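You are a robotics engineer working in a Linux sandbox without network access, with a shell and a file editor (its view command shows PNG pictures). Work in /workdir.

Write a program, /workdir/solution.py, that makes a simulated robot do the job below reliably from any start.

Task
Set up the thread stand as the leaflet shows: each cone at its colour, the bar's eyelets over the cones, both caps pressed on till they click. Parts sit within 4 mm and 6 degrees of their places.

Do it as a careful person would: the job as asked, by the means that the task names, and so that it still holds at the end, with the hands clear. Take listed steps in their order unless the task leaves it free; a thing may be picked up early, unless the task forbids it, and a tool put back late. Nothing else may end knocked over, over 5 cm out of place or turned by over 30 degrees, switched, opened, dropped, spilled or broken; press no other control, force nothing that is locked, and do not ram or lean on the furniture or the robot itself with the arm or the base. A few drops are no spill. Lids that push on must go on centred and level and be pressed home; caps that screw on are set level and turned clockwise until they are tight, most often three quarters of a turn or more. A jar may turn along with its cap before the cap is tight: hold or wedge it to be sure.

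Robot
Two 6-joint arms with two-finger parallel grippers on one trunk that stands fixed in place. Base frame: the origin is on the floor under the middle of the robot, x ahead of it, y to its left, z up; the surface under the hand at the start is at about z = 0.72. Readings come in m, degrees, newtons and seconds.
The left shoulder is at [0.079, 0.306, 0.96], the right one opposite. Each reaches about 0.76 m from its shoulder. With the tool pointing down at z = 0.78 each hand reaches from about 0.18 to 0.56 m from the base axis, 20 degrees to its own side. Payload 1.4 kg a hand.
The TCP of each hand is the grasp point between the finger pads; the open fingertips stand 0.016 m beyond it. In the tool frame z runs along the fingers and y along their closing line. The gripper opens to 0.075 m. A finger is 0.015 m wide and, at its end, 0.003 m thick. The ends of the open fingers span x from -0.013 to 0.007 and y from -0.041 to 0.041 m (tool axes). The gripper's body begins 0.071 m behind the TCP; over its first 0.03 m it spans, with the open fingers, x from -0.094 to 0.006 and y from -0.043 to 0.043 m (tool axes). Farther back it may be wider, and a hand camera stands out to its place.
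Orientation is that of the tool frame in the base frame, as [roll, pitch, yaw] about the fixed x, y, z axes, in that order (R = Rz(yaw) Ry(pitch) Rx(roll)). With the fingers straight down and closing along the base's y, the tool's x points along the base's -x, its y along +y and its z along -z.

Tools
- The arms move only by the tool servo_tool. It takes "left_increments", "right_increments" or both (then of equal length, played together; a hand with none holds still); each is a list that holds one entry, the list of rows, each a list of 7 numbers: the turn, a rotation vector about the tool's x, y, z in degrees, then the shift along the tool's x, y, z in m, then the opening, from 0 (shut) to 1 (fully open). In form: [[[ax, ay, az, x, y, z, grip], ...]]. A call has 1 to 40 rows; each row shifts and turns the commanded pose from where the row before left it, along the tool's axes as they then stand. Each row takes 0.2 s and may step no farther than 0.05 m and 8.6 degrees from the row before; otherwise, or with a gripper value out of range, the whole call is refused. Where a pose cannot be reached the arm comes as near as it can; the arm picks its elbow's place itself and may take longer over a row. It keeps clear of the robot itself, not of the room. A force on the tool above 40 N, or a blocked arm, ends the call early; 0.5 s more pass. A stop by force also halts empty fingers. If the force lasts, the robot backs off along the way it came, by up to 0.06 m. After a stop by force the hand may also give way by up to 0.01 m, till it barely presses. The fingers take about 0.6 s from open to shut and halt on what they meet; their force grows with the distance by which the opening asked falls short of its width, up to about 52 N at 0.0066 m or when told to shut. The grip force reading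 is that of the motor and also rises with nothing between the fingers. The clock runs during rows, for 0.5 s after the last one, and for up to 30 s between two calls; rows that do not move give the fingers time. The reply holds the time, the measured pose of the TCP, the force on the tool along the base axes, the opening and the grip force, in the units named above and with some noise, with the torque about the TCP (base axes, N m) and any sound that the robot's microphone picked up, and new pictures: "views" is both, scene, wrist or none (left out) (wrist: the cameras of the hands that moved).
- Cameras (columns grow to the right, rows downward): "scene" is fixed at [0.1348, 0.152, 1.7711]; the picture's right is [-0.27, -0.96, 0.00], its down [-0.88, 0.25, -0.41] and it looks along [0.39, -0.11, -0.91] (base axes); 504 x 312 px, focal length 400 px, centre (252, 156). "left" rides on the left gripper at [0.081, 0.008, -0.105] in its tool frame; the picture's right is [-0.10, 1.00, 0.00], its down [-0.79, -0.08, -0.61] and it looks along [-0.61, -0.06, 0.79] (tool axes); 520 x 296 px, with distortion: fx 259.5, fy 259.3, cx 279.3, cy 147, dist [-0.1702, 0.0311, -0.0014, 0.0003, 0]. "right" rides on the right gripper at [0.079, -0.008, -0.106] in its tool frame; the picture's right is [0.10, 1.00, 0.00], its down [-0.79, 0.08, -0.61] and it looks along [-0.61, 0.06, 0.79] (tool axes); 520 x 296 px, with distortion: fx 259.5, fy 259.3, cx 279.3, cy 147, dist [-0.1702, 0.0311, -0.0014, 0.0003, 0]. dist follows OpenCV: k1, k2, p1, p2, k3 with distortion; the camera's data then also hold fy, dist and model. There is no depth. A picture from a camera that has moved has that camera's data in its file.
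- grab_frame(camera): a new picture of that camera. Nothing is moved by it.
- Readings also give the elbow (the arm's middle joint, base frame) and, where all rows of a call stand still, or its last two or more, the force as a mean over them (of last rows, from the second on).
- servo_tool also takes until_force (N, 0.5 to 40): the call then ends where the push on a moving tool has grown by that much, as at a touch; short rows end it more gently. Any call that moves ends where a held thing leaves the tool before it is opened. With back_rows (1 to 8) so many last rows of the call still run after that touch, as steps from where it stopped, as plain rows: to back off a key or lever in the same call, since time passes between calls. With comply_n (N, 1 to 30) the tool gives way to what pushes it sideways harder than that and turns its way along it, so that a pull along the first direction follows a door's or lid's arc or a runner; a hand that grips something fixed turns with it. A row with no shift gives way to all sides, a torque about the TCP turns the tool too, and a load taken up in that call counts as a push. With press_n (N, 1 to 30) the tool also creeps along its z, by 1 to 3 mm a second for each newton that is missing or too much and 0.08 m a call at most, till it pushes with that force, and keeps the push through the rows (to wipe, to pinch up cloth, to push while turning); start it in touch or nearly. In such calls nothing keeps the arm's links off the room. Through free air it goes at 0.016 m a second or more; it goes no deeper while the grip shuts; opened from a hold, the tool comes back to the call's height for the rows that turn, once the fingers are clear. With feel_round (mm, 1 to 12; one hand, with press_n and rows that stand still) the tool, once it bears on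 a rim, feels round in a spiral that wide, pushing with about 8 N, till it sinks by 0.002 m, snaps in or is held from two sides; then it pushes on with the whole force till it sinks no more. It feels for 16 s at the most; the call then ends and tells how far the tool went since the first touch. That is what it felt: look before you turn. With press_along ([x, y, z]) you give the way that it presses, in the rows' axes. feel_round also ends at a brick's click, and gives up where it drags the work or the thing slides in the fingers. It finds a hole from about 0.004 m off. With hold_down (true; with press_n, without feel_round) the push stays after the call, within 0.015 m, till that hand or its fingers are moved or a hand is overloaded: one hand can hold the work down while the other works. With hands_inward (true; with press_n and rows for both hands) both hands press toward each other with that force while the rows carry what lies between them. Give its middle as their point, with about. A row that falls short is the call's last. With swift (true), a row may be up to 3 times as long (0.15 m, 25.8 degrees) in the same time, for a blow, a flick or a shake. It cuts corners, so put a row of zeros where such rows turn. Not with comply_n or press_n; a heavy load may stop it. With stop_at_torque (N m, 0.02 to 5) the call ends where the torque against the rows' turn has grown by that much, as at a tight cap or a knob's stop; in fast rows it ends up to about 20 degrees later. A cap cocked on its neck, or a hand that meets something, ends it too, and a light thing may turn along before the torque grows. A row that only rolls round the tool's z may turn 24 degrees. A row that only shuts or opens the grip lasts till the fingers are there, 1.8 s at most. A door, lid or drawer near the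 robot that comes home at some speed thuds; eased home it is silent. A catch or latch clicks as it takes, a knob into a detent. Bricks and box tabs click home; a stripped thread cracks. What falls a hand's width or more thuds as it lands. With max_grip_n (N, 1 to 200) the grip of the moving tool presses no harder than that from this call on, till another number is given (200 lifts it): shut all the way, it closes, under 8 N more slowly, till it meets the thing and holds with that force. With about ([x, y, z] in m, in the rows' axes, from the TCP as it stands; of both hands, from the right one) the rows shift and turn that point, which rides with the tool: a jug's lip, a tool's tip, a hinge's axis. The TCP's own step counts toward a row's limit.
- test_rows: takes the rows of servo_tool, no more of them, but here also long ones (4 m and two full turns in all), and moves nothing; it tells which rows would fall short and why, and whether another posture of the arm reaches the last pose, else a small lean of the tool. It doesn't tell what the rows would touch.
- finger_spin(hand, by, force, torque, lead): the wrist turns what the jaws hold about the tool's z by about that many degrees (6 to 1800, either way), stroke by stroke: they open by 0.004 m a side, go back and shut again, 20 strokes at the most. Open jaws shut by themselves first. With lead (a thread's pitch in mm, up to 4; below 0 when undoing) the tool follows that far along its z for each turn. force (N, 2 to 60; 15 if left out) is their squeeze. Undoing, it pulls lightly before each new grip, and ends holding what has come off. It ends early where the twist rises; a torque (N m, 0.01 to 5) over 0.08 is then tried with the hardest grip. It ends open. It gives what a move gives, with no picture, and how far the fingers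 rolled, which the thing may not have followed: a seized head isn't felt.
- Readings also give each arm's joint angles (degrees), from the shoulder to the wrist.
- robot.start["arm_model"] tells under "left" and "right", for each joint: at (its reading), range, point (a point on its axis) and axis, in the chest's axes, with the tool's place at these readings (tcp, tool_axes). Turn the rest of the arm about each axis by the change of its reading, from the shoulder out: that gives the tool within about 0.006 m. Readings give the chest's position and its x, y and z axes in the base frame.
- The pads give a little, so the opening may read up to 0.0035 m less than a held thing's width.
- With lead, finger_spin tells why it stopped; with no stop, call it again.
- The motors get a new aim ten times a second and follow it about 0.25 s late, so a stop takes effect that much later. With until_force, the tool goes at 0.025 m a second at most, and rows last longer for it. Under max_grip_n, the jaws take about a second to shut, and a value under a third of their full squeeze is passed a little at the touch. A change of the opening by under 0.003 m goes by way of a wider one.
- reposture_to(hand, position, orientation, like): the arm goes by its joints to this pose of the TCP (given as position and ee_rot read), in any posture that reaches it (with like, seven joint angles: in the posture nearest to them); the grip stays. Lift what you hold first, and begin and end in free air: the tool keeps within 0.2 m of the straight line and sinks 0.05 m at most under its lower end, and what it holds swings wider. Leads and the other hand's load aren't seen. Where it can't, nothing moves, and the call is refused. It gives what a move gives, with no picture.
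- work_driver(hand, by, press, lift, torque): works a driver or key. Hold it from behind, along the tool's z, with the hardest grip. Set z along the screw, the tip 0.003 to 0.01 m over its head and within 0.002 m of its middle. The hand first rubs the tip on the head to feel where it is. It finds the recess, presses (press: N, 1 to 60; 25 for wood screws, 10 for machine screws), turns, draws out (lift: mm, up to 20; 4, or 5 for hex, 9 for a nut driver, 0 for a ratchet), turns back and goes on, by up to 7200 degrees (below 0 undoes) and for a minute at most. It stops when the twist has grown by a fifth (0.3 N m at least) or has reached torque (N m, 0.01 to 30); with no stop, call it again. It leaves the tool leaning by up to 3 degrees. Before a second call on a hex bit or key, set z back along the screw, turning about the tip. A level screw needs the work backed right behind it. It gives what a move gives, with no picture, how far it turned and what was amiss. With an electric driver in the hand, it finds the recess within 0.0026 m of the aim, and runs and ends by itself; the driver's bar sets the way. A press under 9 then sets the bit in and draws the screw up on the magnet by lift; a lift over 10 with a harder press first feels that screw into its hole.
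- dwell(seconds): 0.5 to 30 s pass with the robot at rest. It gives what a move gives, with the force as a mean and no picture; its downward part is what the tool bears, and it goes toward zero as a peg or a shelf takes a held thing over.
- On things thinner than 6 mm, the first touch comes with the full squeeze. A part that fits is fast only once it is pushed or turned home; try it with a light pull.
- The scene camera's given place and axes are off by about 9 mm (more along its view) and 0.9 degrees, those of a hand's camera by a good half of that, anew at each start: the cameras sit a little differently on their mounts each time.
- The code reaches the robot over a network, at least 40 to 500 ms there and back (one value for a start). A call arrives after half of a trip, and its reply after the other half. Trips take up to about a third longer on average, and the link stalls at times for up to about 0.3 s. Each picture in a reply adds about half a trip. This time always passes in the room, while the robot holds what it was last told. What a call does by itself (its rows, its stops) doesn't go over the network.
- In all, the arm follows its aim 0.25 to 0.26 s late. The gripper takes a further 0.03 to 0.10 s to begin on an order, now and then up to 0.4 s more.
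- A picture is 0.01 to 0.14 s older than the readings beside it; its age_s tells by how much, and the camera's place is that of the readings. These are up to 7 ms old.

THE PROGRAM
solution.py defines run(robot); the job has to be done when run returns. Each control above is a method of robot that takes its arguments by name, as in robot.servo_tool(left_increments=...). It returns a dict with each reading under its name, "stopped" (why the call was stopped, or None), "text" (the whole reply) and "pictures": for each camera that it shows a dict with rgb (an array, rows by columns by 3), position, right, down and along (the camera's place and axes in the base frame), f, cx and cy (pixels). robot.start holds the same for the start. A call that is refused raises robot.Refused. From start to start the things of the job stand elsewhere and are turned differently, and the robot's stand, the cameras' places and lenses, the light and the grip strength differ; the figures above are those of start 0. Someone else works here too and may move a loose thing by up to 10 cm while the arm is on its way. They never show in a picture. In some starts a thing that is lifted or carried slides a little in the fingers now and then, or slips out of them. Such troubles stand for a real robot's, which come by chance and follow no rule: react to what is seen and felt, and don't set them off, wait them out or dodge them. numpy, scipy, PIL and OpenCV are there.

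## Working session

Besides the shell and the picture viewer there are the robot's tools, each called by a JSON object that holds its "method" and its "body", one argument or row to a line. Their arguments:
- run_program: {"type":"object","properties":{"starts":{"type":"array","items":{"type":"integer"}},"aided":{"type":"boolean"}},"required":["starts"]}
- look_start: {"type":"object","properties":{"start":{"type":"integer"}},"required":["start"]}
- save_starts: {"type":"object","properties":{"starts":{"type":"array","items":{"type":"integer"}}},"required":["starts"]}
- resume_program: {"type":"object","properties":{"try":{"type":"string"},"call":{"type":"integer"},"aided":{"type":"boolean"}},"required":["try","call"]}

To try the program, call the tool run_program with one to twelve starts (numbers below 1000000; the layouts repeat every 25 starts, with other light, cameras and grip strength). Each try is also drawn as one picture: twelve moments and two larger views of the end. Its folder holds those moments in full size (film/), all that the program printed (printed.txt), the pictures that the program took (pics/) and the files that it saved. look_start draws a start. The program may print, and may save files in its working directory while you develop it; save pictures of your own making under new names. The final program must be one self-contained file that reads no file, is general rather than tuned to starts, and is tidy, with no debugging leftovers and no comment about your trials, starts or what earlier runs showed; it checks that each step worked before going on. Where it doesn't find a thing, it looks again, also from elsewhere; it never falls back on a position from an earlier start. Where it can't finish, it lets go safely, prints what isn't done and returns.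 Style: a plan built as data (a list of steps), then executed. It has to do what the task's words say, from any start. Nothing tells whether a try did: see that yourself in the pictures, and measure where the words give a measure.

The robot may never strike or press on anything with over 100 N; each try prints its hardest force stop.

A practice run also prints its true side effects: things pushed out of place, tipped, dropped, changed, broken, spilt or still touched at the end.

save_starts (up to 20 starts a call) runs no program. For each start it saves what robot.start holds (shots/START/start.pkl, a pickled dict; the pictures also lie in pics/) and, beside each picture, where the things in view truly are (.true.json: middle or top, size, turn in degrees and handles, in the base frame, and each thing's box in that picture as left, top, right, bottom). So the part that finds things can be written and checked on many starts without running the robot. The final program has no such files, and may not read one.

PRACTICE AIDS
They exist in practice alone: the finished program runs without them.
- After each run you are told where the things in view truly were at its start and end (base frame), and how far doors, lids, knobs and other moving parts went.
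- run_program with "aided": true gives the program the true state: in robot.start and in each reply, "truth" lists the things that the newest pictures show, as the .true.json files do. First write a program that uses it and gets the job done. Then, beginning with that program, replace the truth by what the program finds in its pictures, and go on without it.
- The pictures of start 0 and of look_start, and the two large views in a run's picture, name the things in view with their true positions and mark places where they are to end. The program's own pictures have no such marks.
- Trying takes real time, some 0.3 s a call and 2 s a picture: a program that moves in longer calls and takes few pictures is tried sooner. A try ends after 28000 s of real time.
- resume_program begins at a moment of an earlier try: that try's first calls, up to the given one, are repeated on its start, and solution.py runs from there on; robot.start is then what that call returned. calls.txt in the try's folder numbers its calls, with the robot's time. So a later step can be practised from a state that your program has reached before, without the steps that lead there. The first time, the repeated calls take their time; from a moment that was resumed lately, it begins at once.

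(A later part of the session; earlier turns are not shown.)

```bash
cd /workdir; cp -r src src_v9; python sm.py 031 | cut -c1-1800; grep -h -E "watch |watched" runs/031*/out.txt | sed 's/  */ /g' | cut -c1-110 | awk '/watch /{print; n=0} /watched/{if(n++<1)print}'
```

```text
##### 031_start113 284 END real=1527
15 pad0 l c0.72 t45 gael | 25 pad1 r c0.47 t40 g {31 held True [ 0.79 -0.01  1.89  0.82  0.25 -0.05]} aael | 37 pad2 r c0.30 t30 gaaaael | 50 pad3 r c0.59 t48 gaaeel | 62 holder0 l c0.50 t35 gggaaaeel | 78 holder1 r c0.13 t40 gael | 89 holder2 r c0.04 t30 gggaaael | 103 holder3 r c0.27 t50 gaaeeeaaaaaeeel | 124 cone3 l c0.17 t35 gael | 135 cone2 l c0.07 t30 ggg {142 held True [ 1.89 -0.25  0.25  0.03 -0.28 -0.02]} ael | 147 cone1 l c0.04 t25 ggael | 158 cone0 l c0.05 t25 gael | 168 mast0 l c0.04 t50 ggWaaael | 187 mast1 l c0.05 t50 gWaaaaaeaaaael | 220 bar0 l RELAY c0.96 t25 ggl | 231 bar0 l c0.55 t35 gaeel | 242 cap1 r c0.27 t45 ggggaaaaael*p | 262 cap0 r RELAY c0.77 t25 gl | 270 cap0 l c0.32 t35 gael*p
##### 031_start116 226 END real=1302
15 pad0 r c0.47 t35 g {20 held True [ 2.29 -0.07  1.32 -1.15 -0.76 -0.  ]} aaaeel | 28 pad1 r c0.24 t25 gael | 38 pad2 r c0.22 t15 gaeel | 49 pad3 r c0.22 t25 g {54 held True [ 1.22  0.44  1.12  2.5  -0.09  0.01]} ael | 59 holder0 r c0.23 t40 gaeel | 70 holder1 r c0.04 t25 gaael | 81 holder2 r c0.04 t25 gaaael | 93 holder3 r c0.27 t48 ggaaael | 106 cone3 l c0.19 t35 gael | 117 cone2 l c0.04 t25 gael | 127 cone1 l c0.04 t25 gael | 137 cone0 l c0.04 t25 gael | 147 mast0 l c0.04 t50 gWaaael | 165 mast1 l c0.05 t50 gWael | 180 bar0 l RELAY c0.97 t25 gl | 190 bar0 l c0.53 t30 gaaael | 202 cap0 r c0.35 t48 gael*p | 215 cap1 r c0.51 t45 gaa* {223 held None [-0.04 -0.    0.01 -0.    0.01  0.01]} e
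##### 031_start119 240 END real=1281
14 pad0 r c0.43 t40 gaael | 25 pad1 r c0.30 t30 g {30 held True [ 1.52  0.09  0.54  0.72 -0.13  0.01]} aael | 36 pad2 r c0.31 t35 ggaaael | 49 pad3 r c1.25 t50 ggaaeel | 62 holder0 r c0.10 t40 gaeeel | 74 holder1 r c0.04 t30 gaaeeel | 87 holder2 r c0.06 t35 ggael | 98 holder3 r c0.36 t48 gaeeel | 110 cone3 l c0.36 t48 gael | 121 cone2 l c0.13 t40 gael | 131 cone1 l c0.07 t30 ggael | 142 cone0 l c0.04 t25 gggael | 154 mast0 l c0.05 t50 gWaaael | 172 mast1 l c0.08 t57 gWaael | 189 bar0 l RELAY c1.01 t25 gl | 199 bar0 l c0.61 t45 gael | 209 cap0 r c0.75 t50 gaaael*p | 224 cap1 r c0.24 t40 ggaea {234 held None [ 0.01  0.   -0.    0.    0.   -0.  ]} el*p
##### 031_start124 234 END real=1347
 {6    misses [('cap', 0.53, 35, 0.3, 0.65)]}  | 14 pad0 r c0.35 t30 g {19 held True [-0.78  0.27 -0.2   4.32  0.79 -0.02]} aaaeel | 27 pad1 r c0.22 t25 gael | 37 pad2 r c0.22 t15 ggg {44 held True [ 1.18 -0.08  0.44 -2.15  0.15  0.01]} ael | 49 pad3 r c0.39 t45 gggaael | 62 holder0 r c0.12 t30 gael | 72 holder1 r c0.02 t25 gaaeel | 84 holder2 r c0.13 t35 g {89 held True [ 1.85  0.02  0.32 -0.   -0.03  0.  ]} aaeel | 96 holder3 r c0.18 t50 gaaael | 108 cone3 l c0.28 t45 gael | 119 cone2 l c0.08 t30 gael | 129 cone1 l c0.03 t25 gaael | 140 cone0 l c0.03 t25 gaael | 151 mast0 l c0.03 t50 g {156 held True [ -4.24   1.12 -24.13   0.37   1.32   0.01]} W {157 watched True [ 4.62 -0.07  0.21 -0.03 -1.25  0.02]} aael | 167 mast1 l c0.06 t50 gWaaaaael | 190 bar0 r RELAY c0.92 t25 gl | 200 bar0 r c0.50 t25 gaael | 211 cap0 r c0.35 t45 gae*l | 221 cap1 r c0.19 t30 gael*p
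##### 031_start132 239 END real=1353
15 pad0 r c0.49 t40 ggggaael | 29 pad1 r c0.25 t25  {30    misses [('cap', 0.04, 53, 0.3, 1.0)]}  {31    misses [('cap', 0.07, 55, 0.4, 1.0)]} ggael | 40 pad2 r c0.22 t15 gg {46 held True [ 0.46 -0.14  0.14 -2.39 -0.3   0.01]} ael | 51 pad3 r c0.24 t25 gaaaael | 64 holder0 r c0.23 t40 ggael | 75 holder1 r c0.04 t25 gael | 85 holder2 r c0.02 t25 ggggaael | 99 holder3 r c0.64 t50 gg {105 held True [ 2.83  0.13  4.15  0.34 -0.35  0.01]} aaaeeel | 114 cone3 l c0.13 t30 gggaaael | 129 cone2 l c0.02 t25 gael | 139 cone1 l c0.01 t25 gael | 149 cone0 l c0.01 t25 gael | 159 mast0 l c0.02 t50 gWaaaael | 179 mast1 l c0.02 t50 gWaaaael | 200 bar0 l c0.55 t25 ggael | 212 cap0 r c0.34 t48 gaeel*p | 226 cap1 r c0.19 t35 gael*p
##### 031_start134 266 END real=1660
15 pad0 l c0.56 t40 gg {21 held True [ 0.3  -0.17  0.54 -1.77 -0.53  0.01]} aaael | 28 pad1 r c0.47 t45 ggaaaeeeael | 46 pad2 r c0.38 t40 g {51    misses [('rack', 0.54, 68, 0.1, 0.61)]} aaeeea {58    misses [('rack', 0.51, 65, 0.1, 0.6)]} el | 61 pad3 r c0.77 t48 ggaael | 73 holder0 l c0.30 t30 gggaaael | 88 holder1 r c0.15 t45 gaael | 100 holder2 r c0.39 t50 gaael | 111 holder3 r RELAY c-0.44 t30 g {117 hook [ 1.56 -0.72 -0.01 -0.14  0.16  0.11]}  {118 hook [-0.91 -0.35  1.95 -0.05 -0.44  0.43]}  {119 hook [-3.59  0.93  4.49  0.18 -1.38  0.31]} l | 124 holder3 r c0.08 t40 gael | 134 cone3 l c0.09 t35 gaeell | 147 cone2 l c0.04 t30 gael | 157 cone1 l c0.01 t25 gael | 167 cone0 l c0.01 t25 gggael | 179 mast0 l c0.06 t55 ggWaael | 196 mast1 l c0.12 t68 gWaaael | 215 bar0 l c0.56 t35 ggg {223 held True [ 2.7  -0.11 -0.02  0.31 -0.88 -0.1 ]} ael | 228 cap1 r c0.28 t45 ggaael*p | 243 cap0 r RELAY c0.65 t25 gl | 251 cap0 l c0.24 t35 gaael*p
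175 watch [ 0.56 -0.01 0.88] 0.3247300146005787 [-4.88 0.97 32.24]
175 watched True [0.27 0. 0.08 0. 0.07 0. ]
194 watch [ 0.55 -0.11 0.83] 0.26536351411999676 [-1.26 -2.12 38.93]
194 watched True [ 1.3 -0.03 0.06 -0.01 -0.34 0. ]
153 watch [ 0.51 -0.08 0.89] 0.3272338863314401 [-6.25 -2.05 34.72]
153 watched True [ 1. -0.02 0.16 -0.01 -0.18 0.01]
172 watch [ 0.49 -0.18 0.84] 0.26804278060726433 [-3.84 0.6 36.01]
172 watched True [ 0.48 -0.02 0.06 -0. -0.09 -0.01]
160 watch [ 0.56 -0.12 0.86] 0.32770192995073577 [-1.91 0.68 38.53]
160 watched True [ 0.63 -0. 0.21 -0. 0.06 0. ]
179 watch [ 0.55 -0.21 0.84] 0.2685704088490306 [-1.32 0.61 39.94]
179 watched True [ 0.32 -0.02 -0.16 -0.01 -0.34 0. ]
157 watch [ 0.53 -0.12 0.88] 0.3287264792760242 [-6.28 2.35 14.13]
157 watched True [ 4.62 -0.07 0.21 -0.03 -1.25 0.02]
174 watch [ 0.5 -0.23 0.84] 0.26877263279549807 [-5.99 1.06 38.68]
174 watched True [ 0.09 0.01 -0. 0.01 -0.06 0. ]
165 watch [ 0.51 -0.06 0.88] 0.32700528295885634 [-6.35 -0.28 37.51]
165 watched True [-0.04 0.02 0.06 0.01 0.2 0. ]
186 watch [ 0.49 -0.16 0.84] 0.2695535576489975 [-2.05 1.23 40.34]
186 watched True [ 0.55 -0.03 0.04 -0.01 -0.06 -0. ]
186 watch [ 0.57 -0.02 0.89] 0.32771566082203624 [-0.66 1.6 43.54]
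186 watched True [ 0.41 -0.01 0.03 -0. -0.1 -0. ]
203 watch [ 0.55 -0.12 0.84] 0.2665659959985539 [-1.12 -0.72 38.93]
203 watched True [ 1.38 -0.04 0.07 -0.01 -0.47 -0. ]
```

```bash
cd /workdir && diff -rq src src_v9; python build.py final && cp solution.py final_v9.py && wc solution.py && python -c "import solution; print('ok')" && grep -n -i -E "truth|checkpoint|debug|pickle|open\(|start [0-9]|trial" solution.py | head -20; ls
```

```text
used once: ['run']
long: []
  2293  13826 112354 solution.py
ok
__pycache__
ba0.pkl
ba0.py
bases.pkl
build.py
cal1.py
cal2.py
cal3.py
ck.py
dev.py
e1.py
e2.py
e3.py
e4.py
e5.py
e6.py
final_v8.py
final_v9.py
fing.pkl
fing.py
fr.py
harness.py
kin.py
lag.py
lag2.py
lag3.py
leaf0.py
lv.py
mv.py
ov.py
pics
rl.py
rp.py
runs
sd.py
sheet.py
shfit.py
shots
sm.py
solution.py
src
src_v1
src_v2
src_v3
src_v4
src_v5
src_v6
src_v7
src_v8
src_v9
start0
sub.py
syn.py
syn2.py
t1.py
t10.py
t11.py
t12.py
t13.py
t14.py
t15.py
t16.py
t17.py
t18.py
t19.py
t2.py
t20.py
t21.py
t22.py
t23.py
t24.py
t25.py
t26.py
t27.py
t28.py
t29.py
t3.py
t30.py
t31.py
t32.py
t33.py
t34.py
t4.py
t40.py
t41.py
t42.py
t43.py
t44.py
t45.py
t46.py
t47.py
t48.py
t49.py
t5.py
t50.py
t51.py
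t52.py
t6.py
t60.py
t61.py
t62.py
t63.py
t64.py
t65.py
t66.py
t67.py
t7.py
t8.py
t9.py
tab.py
up.py
v
vis.py
x1.py
x2.py
x3.py
x4.py
x5.py
x6.py
```

```bash
cd /workdir && cat src/h_job.py
```

```text
# ---------------------------------------------------------------- the job

# A step brings a part to its seat. Heights in mm, over what carries the part: of the seat, and of the tip or rim
# that the part has to pass. It is aimed to within so many mm. A watched part, whose lower end is far from the
# fingers, is seen from the side by the other hand's camera from the first attempt on.
Step = namedtuple('Step', 'part index height tip within watched', defaults=[False])

PLAN = [
    [Step('pad', i, PLATE, SPINDLE_TOP, 1.8) for i in range(4)],
    [Step('holder', i, PLATE + PAD, SPINDLE_TOP, 1.5) for i in range(4)],
    [Step('cone', i, PLATE + PAD, SPINDLE_TOP, 3.0) for i in (3, 2, 1, 0)],
    [Step('mast', i, PLATE, SOCKET_TOP, 1.0, watched=True) for i in (0, 1)],
    [Step('bar', 0, SHOULDER, MAST_TOP, 1.8)],
    [Step('cap', i, SHOULDER + BAR, MAST_TOP, 1.4) for i in (0, 1)],
]

# Where the hands go to look round: x, y, z, azimuth and tilt.
VIEWS = {
    'right': [(0.36, -0.13, 0.97, 30, 0), (0.40, -0.04, 0.93, 25, 5), (0.46, -0.30, 0.92, 0, 10),
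              (0.33, -0.33, 0.94, -25, 0), (0.33, -0.29, 0.97, 0, -5)],
    'left': [(0.36, 0.15, 0.99, -25, 0), (0.42, 0.15, 0.98, 25, 25), (0.42, 0.30, 0.99, 5, 20),
             (0.30, 0.33, 0.98, 20, 5), (0.31, 0.29, 1.02, 0, 0)],
}
MORE_VIEWS = {
    'right': [(0.52, -0.36, 0.90, -12, 25), (0.52, -0.28, 0.90, 8, 25), (0.40, -0.37, 0.90, 12, 0),
              (0.27, -0.2, 0.92, 0, -10), (0.30, -0.02, 0.95, 15, -10)],
    'left': [(0.48, 0.33, 0.98, -10, 20), (0.27, 0.2, 0.98, 0, -10), (0.38, 0.36, 0.98, -20, 0)],
}
HOVER = 5 * MM
PRESSES = (8, 12, 16, 20, 25)
ASIDES = [np.zeros(3)] * 3 + [(1 + 0.25 * i) * MM * turn(Z, 2.4 * i)[:3, X] for i in range(7)]
SLIDES = ((2.5, 4), (7, 10), (18, 3))  # in mm and degrees, how a part may have shifted in the fingers
MISFITS = [spread(np.array([mm, mm, 10]), np.array([degrees, degrees, 0])) for mm, degrees in ((1, 2), (12, 6))]
MOST_MOVES = 24


class Stuck(Exception):
    """The job can't be finished."""


def view_pose(view):
    return shift(view[:3]) @ pointing(view[3] * DEG, view[4] * DEG)


def entry(step):
    return (step.tip - step.height) * MM


def play_in_hand(grip, mm, degrees):
    """A doubt about a part's pose, given along and about the grip's own level axes."""
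    carry = adjoint(shift(np.array(grip.point) * MM) @ turn(Z, (grip.azimuth or 0) * DEG))
    return carry @ spread(mm, degrees * np.array([1, 1, grip.azimuth is not None])) @ carry.T


def slide(grip, mm, degrees):
    """The doubt about a part that may have slid along the pads."""
    return play_in_hand(grip, mm * np.array([0.8, 0.1, 1]), degrees * np.array([0.2, 1, 0.2]))


def higher(arm, pose, height):
    """The pose raised by this much, if the arm reaches there."""
    return raised(pose, height) if arm.joints_for(raised(pose, height))[1] > 0 else pose


def gripping(arm, grip):
    return max(grip.width - 7, 0.15 * grip.width) < arm.opening / MM < grip.width + 5


class Job:
    def __init__(self, robot):
        self.scene = Scene(robot.start)
        self.mover = Mover(robot, self.scene)
        self.sought = set()
        self.origin = self.watch = None
        self.trim = np.zeros(3)

    def say(self, *words):
        pass

    def checkpoint(self):
        pass

    # -------- looking round

    def park(self, arm):
        if norm(place_of(arm.pose) - place_of(arm.rest[6])) > 0.08:
            self.mover.travel(arm, arm.rest[6], snap=False)

    def tour(self, views, enough=lambda: False, hunt=()):
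        for arm in self.scene.arms:
            for view in views[arm.side]:
                if enough():
                    return
                with contextlib.suppress(Mishap):
                    self.park(self.scene.other(arm))
                    self.mover.travel(arm, view_pose(view), WIDEST)
                    self.mover.look(arm, hunt=hunt)
                    self.say('view', view, self.scene.lacking())

    def survey(self):
        self.tour(VIEWS, hunt=WANTED)
        self.tour(MORE_VIEWS, lambda: not self.scene.lacking(), WANTED)
        if self.scene.base is None:
            raise Stuck('the stand is not in sight')

    def look_at(self, points, side, distance, **interests):
        """Looks at the points from about so far, and from about so many degrees aside of the nearer arm."""
        for arm in sorted(self.scene.arms, key=lambda arm: norm(place_of(arm.root) - points.mean(0))):
            facing = bearing(points.mean(0) - place_of(arm.root)) + side * DEG
            with contextlib.suppress(Mishap):
                self.park(self.scene.other(arm))
                pose = viewpoint(self.scene, arm, points, lambda azimuth, dip, away: np.cos(dip - 55 * DEG)
                                 * (1.5 + np.cos(azimuth - facing)) / (abs(away - distance) + 0.25))
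                if pose is not None:
                    self.mover.travel(arm, pose, WIDEST)
                    self.say('look at', points.mean(0), arm.side, side, place_of(arm.camera.pose))
                    return self.mover.look(arm, **interests)
        return {}

    def seek(self, kind):
        """Looks for a missing part: round the place where it was last, then everywhere."""
        scene, lead = self.scene, self.scene.leads.pop(kind, None)

        def found():
            for thing in scene.loose(kind):
                if thing in scene.things and thing.sightings < 2 and kind in scene.astray:
                    self.study(thing)
            return kind not in scene.lacking()

        self.say('seek', kind, lead)
        for side, distance in ((0, 0.3), (60, 0.25), (-60, 0.25)) if lead is not None else ():
            if not found():
                self.look_at(circle((*lead[:2], TABLE + 0.02), 0.05), side, distance)
        for views in (VIEWS, MORE_VIEWS):
            self.tour(views, found)
        self.say('found', found(), [(t.middle, lean(t.pose) / DEG, t.sightings) for t in scene.loose(kind)])
        scene.leads.pop(kind, None)

    def study(self, thing):
        """Finds a part anew from close by, which tells better how it lies, and looks from another side too."""
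        points = apply(thing.pose, thing.shape.probes[0][1])
        self.scene.remove(thing)
        for side in (-30, 40):
            self.look_at(points, side, 0.15 + thing.shape.size)
        for other in self.scene.loose(thing.kind):
            other.sightings += norm(other.middle - thing.middle) < 0.03

    # -------- seats

    def kind_for(self, step):
        return self.scene.label_cones()[step.index] if step.part == 'cone' else step.part

    def carrier(self, step):
        """The thing that the part rides on, and the part's pose on it."""
        masts = [self.scene.seated().get(('mast', i)) for i in range(2)]
        if step.part in ('bar', 'cap') and None in masts:
            raise Mishap('a mast is missing')
        if step.part == 'cap':
            return masts[step.index], shift(step.height * MM * UP)
        if step.part == 'bar':
            a, b = (apply(inverse(self.scene.base.pose) @ mast.pose, step.tip * MM * UP) for mast in masts)
            return self.scene.base, shift((a + b) / 2 - entry(step) * UP) @ turn(Z, bearing(a - b) - np.pi / 2)
        x, y = (SOCKET_X, SOCKETS[step.index]) if step.part == 'mast' else (0, SPINDLES[step.index])
        return self.scene.base, shift(np.array([x, y, step.height]) * MM)

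    def seat(self, step):
        carrier, local = self.carrier(step)
        return carrier.pose @ local

    def offsets(self, step, thing):
        """Where the part's openings are, from the tips that they have to meet."""
        holes = np.array([(0, y, 0) for y in (SOCKETS if step.part == 'bar' else (0,))]) * MM
        return apply(thing.pose, holes) - apply(self.seat(step), holes + entry(step) * UP)

    def sits(self, step, thing):
        off = self.offsets(step, thing) + entry(step) * UP
        return norm(off, axis=1).max() < 3.5 * MM and lean(thing.pose) < 5 * DEG

    def tool_for(self, arm, step, offset):
        """The tool's pose that holds the part upright, at this offset from the tips."""
        seat, thing = self.seat(step), arm.held
        goal = shift(apply(seat, entry(step) * UP) + offset)
        return goal @ turn(Z, heading(seat if step.part == 'bar' else thing.pose)) @ inverse(thing.local)

    # -------- taking and leaving

    def sight(self, arm, thing):
        """Looks at a part that is about to be taken; it may have been moved meanwhile."""
        shifts = [on_table(thing.shape, thing.pose, mm) for mm in (4, 12)]
        verdict = self.mover.look(arm, focus=thing, shifts=shifts).get(thing)
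        if verdict is False:
            self.scene.lose(thing)
            self.mover.look(arm)
        if thing not in self.scene.things:
            raise Mishap(f'the {thing.kind} is not where it was')

    def reach_for(self, move):
        """Brings the open fingers round the part."""
        arm, thing, grip = move.arm, move.thing, move.grip
        self.park(self.scene.other(arm))
        over = backed_off(thing.pose @ move.hold)
        top = apply(thing.pose, thing.shape.hull)[:, 2].max()
        height = 0 if thing.kind == 'mast' else np.clip(top + 0.035 - place_of(over)[2], 0, 0.03)
        self.mover.travel(arm, higher(arm, over, height), gape(grip))
        self.sight(arm, thing)
        trim = np.zeros(3)
        for attempt in range(6):
            goal = shift(trim) @ thing.pose @ move.hold
            way = [backed_off(goal, 0.015), goal] if attempt else [goal]
            q, room = arm.joints_for(blended(arm.pose, thing.pose @ move.hold, np.linspace(0.2, 1, 5)))
            if room.min() < -6 * DEG or self.scene.clearance(arm, q, gape(grip), [thing]).min() < -4 * MM:
                raise Mishap(f'the way to the {thing.kind} is not free')
            self.mover.glide(arm, *way, free=thing.kind != 'pad', snap=True)
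            self.sight(arm, thing)
            off = place_of(arm.pose) - place_of(thing.pose @ move.hold)
            self.say('grasp off', off / MM, 'strain %.1f' % (norm(arm.strain) / DEG))
            level = -grip.leeway[0] < off[2] / MM < grip.leeway[1] + 0.2 * attempt
            if level and norm(off[:2]) < (2.8 + 0.3 * attempt) * MM:
                return
            if norm(arm.strain) > 1.5 * DEG:
                break
            trim = np.clip(trim - 0.6 * off, -8 * MM, 8 * MM)
        if norm(off) > 6 * MM:
            raise Mishap(f'the fingers did not get round the {thing.kind}')

    def pick(self, move):
        arm, thing, grip, belief = move.arm, move.thing, move.grip, self.scene.belief
        belief.spin(thing, heading(inverse(thing.pose) @ move.pick))
        thing.tries += 1
        self.scene.letdowns.append(thing.pose @ move.hold)
        self.reach_for(move)
        self.mover.set_grip(arm, 0, max_grip_n=grip.force)
        self.say('opening', arm.opening / MM)
        if not gripping(arm, grip):
            belief.loosen(thing, on_table(thing.shape, thing.pose, 4))
            raise Mishap(f'the fingers missed the {thing.kind}')
        self.origin = thing.pose
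        self.centre(arm, thing, grip)
        belief.attach(thing, arm)
        belief.loosen(thing, play_in_hand(grip, 0.3, 0.6))
        arm.held, arm.hold = thing, grip

    def centre(self, arm, thing, grip):
        """The closing fingers have drawn the part to their middle."""
        belief = self.scene.belief
        point = np.array(grip.point) * MM
        turns = np.array([2, 0.3, 2]) if lies(thing.pose) or grip.azimuth is not None else np.array([1, 0.3, 2])
        belief.loosen(thing, play_in_hand(grip, np.array([0.6, 3, 0.1]), turns))
        local = inverse(arm.pose) @ thing.pose
        across = local[1, :3]
        slope = np.r_[across, np.cross(point, across)]
        centred = shift((0, -apply(local, point)[1], 0)) @ local
        belief.absorb(arm, thing, centred, np.outer(slope, slope) / (0.5 * MM) ** 2)

    def lift(self, arm):
        height = lift_height(self.scene, arm.held)
        if height:
            self.mover.glide(arm, raised(arm.pose, height))
        if not gripping(arm, arm.hold):
            raise Mishap(f'the {arm.held.kind} has slipped')

    def glance(self, eye, arm):
        """Looks with either hand's camera at the part that the arm holds."""
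        before = arm.held.local
        verdicts = self.mover.look(eye, focus=arm.held, shifts=[slide(arm.hold, *size) for size in SLIDES])
        self.say('held' if eye is arm else 'watched', verdicts.get(arm.held), to_twist(inverse(before) @ arm.held.local) * UNITS)
        return verdicts.get(arm.held)

    def check_hold(self, arm):
        """Looks at the part in the hand, which may have slid or dropped out."""
        self.scene.belief.loosen(arm.held, slide(arm.hold, 0.15, 0.2))
        if self.glance(arm, arm) is False or not gripping(arm, arm.hold):
            raise Mishap(f'the {arm.held.kind} has slipped')
        if self.watch:
            self.glance(self.watch, arm)

    def withdraw(self, arm):
        """Opens the fingers a little, at a second try if the first is stopped, and draws them back."""
        opening = arm.opening + 0.012
        try:
            self.mover.set_grip(arm, opening)
        except Mishap:
            self.mover.set_grip(arm, opening)
        self.mover.glide(arm, backed_off(arm.pose, 0.035), snap=True)

    def let_go(self, arm, parent):
        self.scene.belief.attach(arm.held, parent)
        arm.held = None
        self.withdraw(arm)

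    def lower(self, arm, goal):
        """Takes the held part down to a pose, or as far as it goes."""
        thing = arm.held
        for _ in range(3):
            before = thing.middle[2]
            self.mover.glide(arm, goal @ inverse(thing.local))
            left = thing.middle[2] - apply(goal, thing.shape.middle)[2]
            self.say('lower', (place_of(thing.pose) - place_of(goal)) / MM)
            if left < 3 * MM or before - thing.middle[2] < 0.5 * MM:
                return

    def put_down(self, arm, spot, check=True):
        """Sets the held part down."""
        thing = arm.held
        self.lift(arm)
        self.mover.travel(arm, raised(spot, 0.04 if thing.kind == 'mast' else 0.025) @ inverse(thing.local))
        if check:
            self.check_hold(arm)
        self.lower(arm, raised(spot, -MM))
        self.let_go(arm, None)
        pose = shift((thing.middle - apply(spot, thing.shape.middle)) * (1, 1, 0)) @ spot
        self.scene.belief.reset(thing, None, pose, on_table(thing.shape, pose, 2.5))
        thing.tries = 0
        self.sight(arm, thing)

    def rake(self, arm, thing, azimuth, dip, length):
        """Lays the held bar's last wire behind the thing and draws it nearer."""
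        def tool(height, back=0):
            hook = hooking(arm.hold, thing, azimuth, dip)
            return raised(drawn(hook, azimuth, back), height) @ inverse(arm.held.local)

        over = apply(thing.pose, thing.shape.hull)[:, Z].max() - TABLE + 0.02
        self.lift(arm)
        self.mover.travel(arm, tool(over + 0.01, length))
        self.check_hold(arm)
        self.mover.glide(arm, tool(over), free=True, snap=True)
        self.check_hold(arm)
        self.say('hook', to_twist(inverse(tool(over)) @ arm.pose) * UNITS)
        for back in (0, length):
            self.mover.glide(arm, tool(-5 * MM, back), pace=4 * MM)
            self.say('hook', to_twist(inverse(tool(0, back)) @ arm.pose) * UNITS)
        self.mover.glide(arm, tool(over + 0.01, length - HOOK_GAP))
        pose = drawn(thing.pose, azimuth, length - 1.5 * HOOK_GAP)
        self.scene.belief.reset(thing, None, pose, on_table(thing.shape, pose, 6))
        thing.tries = 0

    # -------- fitting a part

    def post_watch(self, arm, step):
        """Sends the other hand to where its camera sees the held part's lower end from the side."""
        other, mouth = self.scene.other(arm), apply(self.seat(step), entry(step) * UP)
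        points = np.concatenate([circle(mouth + height * UP, 0.015) for height in (-0.012, 0.002)])
        facing = heading(arm.held.pose)
        pose = viewpoint(self.scene, other, points, lambda azimuth, dip, away:
                         (0.3 + np.abs(np.sin(azimuth - facing))) * np.sqrt(np.cos(dip)) / (away + 0.1))
        if pose is not None:
            with contextlib.suppress(Mishap):
                self.mover.travel(other, pose, WIDEST)
                self.say('watch', place_of(pose), norm(place_of(other.camera.pose) - mouth), self.offsets(step, arm.held)[0] / MM)
                self.glance(other, arm)
                self.watch = other

    def aim(self, arm, step, aside):
        """Holds the part just over the tips, and aside of them as told."""
        for attempt in range(5):
            goal = self.tool_for(arm, step, aside + self.trim + HOVER * UP)
            low = self.offsets(step, arm.held)[:, 2].min() < HOVER + 6 * MM
            self.mover.glide(arm, *[raised(goal, 10 * MM)] * int(low), goal, pace=4 * MM, free=True)
            if self.watch:
                self.glance(self.watch, arm)
            off = self.offsets(step, arm.held) - aside - HOVER * UP
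            self.trim = np.clip(self.trim - 0.5 * off.mean(0), -8 * MM, 8 * MM)
            self.say('aim', off[0] / MM, '%.1f deg' % (lean(arm.held.pose) / DEG))
            if norm(off[:, :2], axis=1).max() < (step.within + 0.2 * attempt) * MM and off[:, 2].max() < 4 * MM:
                return

    def engage(self, arm, step, aside):
        """Goes down over the tips, and pushes more where they have begun to enter. True if the part has gone on."""
        depth = reach = min(10 * MM, entry(step))
        for push in range(3):
            self.mover.glide(arm, self.tool_for(arm, step, aside + self.trim - depth * UP), pace=2.5 * MM, snap=True)
            self.check_hold(arm)
            off = self.offsets(step, arm.held)
            sunk, beside = -off[:, 2].max(), norm(off[:, :2], axis=1).max()
            self.say('engage', off[0] / MM)
            if self.mover.clicked or sunk > 0.55 * reach:
                return self.mover.clicked or beside < 7 * MM
            if sunk > 2 * MM and beside < 3.5 * MM:
                depth += 4 * MM
            elif push or beside > 5 * MM:
                break
        return False

    def press(self, arm, forces, home):
        """Presses the held part down, harder each time, till it is home."""
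        if not home():
            for force in forces:
                self.mover.bear(arm, place_of(arm.held.pose), force)
                self.say('press', force, place_of(arm.held.pose) / MM, self.mover.reply[arm.side + '_wrist_force'])
                if home():
                    break
            self.mover.bear(arm, place_of(arm.held.pose), 0)

    def thread_on(self, arm, step):
        """Carries the held part over its seat, and takes it down onto it."""
        thing = arm.held
        self.lift(arm)
        (cost,), (put,) = rate_seat(self.scene, arm, arm.hold, inverse(thing.local)[None], self.seat(step), entry(step))
        if not np.isfinite(cost):
            raise Mishap(f'the {thing.kind} lies badly in the hand')
        over = raised(put, entry(step) + 0.018) @ inverse(thing.local)
        self.mover.travel(arm, higher(arm, over, 0.022 * step.watched))
        self.check_hold(arm)
        self.trim = np.zeros(3)
        for attempt, aside in enumerate(ASIDES):
            if attempt == (0 if step.watched else 2):
                self.post_watch(arm, step)
            self.aim(arm, step, aside)
            if self.engage(arm, step, aside):
                break
        else:
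            raise Mishap(f'the {thing.kind} does not go on')
        if not self.mover.clicked:
            self.lower(arm, self.tool_for(arm, step, -(entry(step) + MM) * UP) @ thing.local)

        def over_seat():
            return self.offsets(step, thing)[:, 2].max() + entry(step)

        if step.part == 'cap':
            self.press(arm, PRESSES, lambda: self.mover.clicked)
        else:
            self.press(arm, PRESSES[:2], lambda: over_seat() < 7 * MM)
        if not self.mover.clicked and (step.part == 'cap' or over_seat() > 12 * MM):
            raise Mishap(f'the {thing.kind} does not go home')

    def fit(self, arm, step):
        """Seats the held part, lets go and looks whether it sits."""
        thing, scene = arm.held, self.scene
        scene.nooks[thing.kind] = [self.carrier(step)]
        for tries_left in (2, 1, 0):
            try:
                self.thread_on(arm, step)
                break
            except Mishap as mishap:
                self.say('mishap in fit:', mishap)
                if self.mover.clicked:
                    break
                if not tries_left or not gripping(arm, arm.hold):
                    raise
                print(f'Trying again ({step.part}): {mishap}.')
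        carrier, local = self.carrier(step)
        self.let_go(arm, carrier)
        local = local if step.part == 'bar' else local @ turn(Z, heading(thing.local))
        doubt = spread(np.array([0.5, 0.5, 2]), np.array([0.7, 0.7, 0.3 * (step.part == 'bar')]))
        scene.belief.reset(thing, carrier, local, doubt)
        if self.mover.clicked:
            self.accept(step, thing)
        self.inspect(arm, thing)
        self.say('seated', True, to_twist(inverse(local) @ thing.local) * UNITS)

    def inspect(self, arm, thing):
        """Looks how a part stands that has been let go, also from elsewhere if there is any doubt."""
        interests = dict(focus=thing, shifts=MISFITS)
        verdicts = [self.mover.look(eye, **interests).get(thing) for eye in (arm, self.watch) if eye]
        self.say('inspect', verdicts)
        seen = True in verdicts and False not in verdicts
        for side in (40, -40):
            if not seen and thing in self.scene.loose():
                seen = self.look_at(apply(thing.pose, thing.shape.probes[0][1]), side, 0.2, **interests).get(thing)
        if not seen and thing.seat is None:
            self.scene.lose(thing)
            raise Mishap(f'the {thing.kind} is not seen at its seat')

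    def accept(self, step, thing):
        thing.seat = step
        self.scene.nooks.pop(thing.kind, None)
        self.mover.clicked = False

    # -------- the plan

    def free_hands(self):
        """After a mishap: a part that is still held goes back to where it was, and the hands open and draw back."""
        for arm in self.scene.arms:
            with contextlib.suppress(Mishap):
                if arm.held is not None and gripping(arm, arm.hold):
                    self.put_down(arm, self.origin, check=False)
            if arm.held is not None:
                self.scene.astray.add(arm.held.kind)
                self.scene.lose(arm.held)
                arm.held = None
            with contextlib.suppress(Mishap):
                if arm.grip == 0:
                    self.withdraw(arm)
                    self.mover.look(arm)

    def undone(self, steps):
        return [step for step in steps if step[:2] not in self.scene.seated()]

    def open_steps(self):
        """The steps that are left of the first unfinished stage; a cap is done only by its click."""
        for stage in PLAN:
            for step in self.undone(stage):
                for thing in self.scene.loose(self.kind_for(step)):
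                    if step.part != 'cap' and self.sits(step, thing):
                        self.accept(step, thing)
                        break
            if self.undone(stage):
                return self.undone(stage)
        return []

    def choose_among(self, steps, parts):
        """The first step for which there is a fair move with one of the parts, else the one with the cheapest."""
        options = [(NO_MOVE, steps[0])]
        for effort, step in itertools.product(range(3), steps):
            things = [thing for thing in parts if thing.kind == self.kind_for(step)]
            if things:
                options.append((best_move(self.scene, things, self.seat(step), entry(step), effort), step))
                if options[-1][0].cost < FAIR_COST + effort:
                    break
        return min(options, key=lambda option: option[0].cost)

    def choose(self, steps):
        """The next move and its step. Parts that have dropped onto the stand go first, and far caps before the bar."""
        scene = self.scene
        move, step = self.choose_among(steps, list(filter(scene.on_plate, scene.loose())))
        if move is NO_MOVE:
            move, step = self.choose_among(steps, scene.loose())
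        kinds = ['cap'] if step.part == 'bar' else [self.kind_for(other) for other in steps if move.cost > FAIR_COST]
        raking = best_rake(scene, [thing for thing in scene.loose() if thing.kind in kinds and too_far(scene, thing)])
        return move if raking is NO_MOVE else raking, step

    def advance(self, steps):
        """Makes one move toward one of the steps, or looks for a part that is missing."""
        scene = self.scene
        missed = [kind for kind in scene.lacking() if kind in scene.leads]
        if missed:
            return self.seek(missed[0])
        move, step = self.choose(steps)
        if move is NO_MOVE:
            kind = self.kind_for(steps[0])
            if kind in self.sought:
                raise Stuck(f'no {kind} is in sight and in reach')
            self.sought.add(kind)
            scene.astray.add(kind)
            for thing in scene.loose(kind):
                scene.lose(thing)
            return self.seek(kind)
        self.say('==', step[:2], 'direct' if move.spot is None else ('relay', place_of(move.spot), lean(move.spot) / DEG), move.arm.side, move.grip.point, 'cost %.2f' % move.cost, 'tilt %.0f' % (np.arccos(-move.hold[2, 2]) / DEG), place_of(move.thing.pose), 'lean %.0f' % (lean(move.thing.pose) / DEG))
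        self.pick(move)
        self.sought.clear()
        self.mover.clicked, self.watch = False, None
        if move.stroke:
            self.rake(move.arm, *move.stroke)
        if move.spot is None:
            self.fit(move.arm, step)
        else:
            self.put_down(move.arm, move.spot)
        scene.letdowns.pop()

    def assemble(self):
        moves = Counter()
        while steps := self.open_steps():
            part = steps[0].part
            moves[part] += 1
            if moves[part] > MOST_MOVES:
                raise Stuck(f'the {part} step failed again and again')
            self.checkpoint()
            try:
                self.advance(steps)
            except Mishap as mishap:
                self.say('MISHAP', mishap)
                print(f'Trying again ({part}): {mishap}.')
                self.free_hands()

    def work(self):
        try:
            if self.scene.base is None:
                self.survey()
            self.assemble()
        except Stuck as reason:
            undone = [f'{step.part} {step.index + 1}' for step in self.undone(itertools.chain(*PLAN))]
            print(f'Stopped, as {reason}. Not done: {", ".join(undone)}.')
        for arm in self.scene.arms:
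            with contextlib.suppress(Mishap):
                self.park(arm)


UNITS = np.array([1e3] * 3 + [1 / DEG] * 3)


def run(robot):
    Job(robot).work()
```

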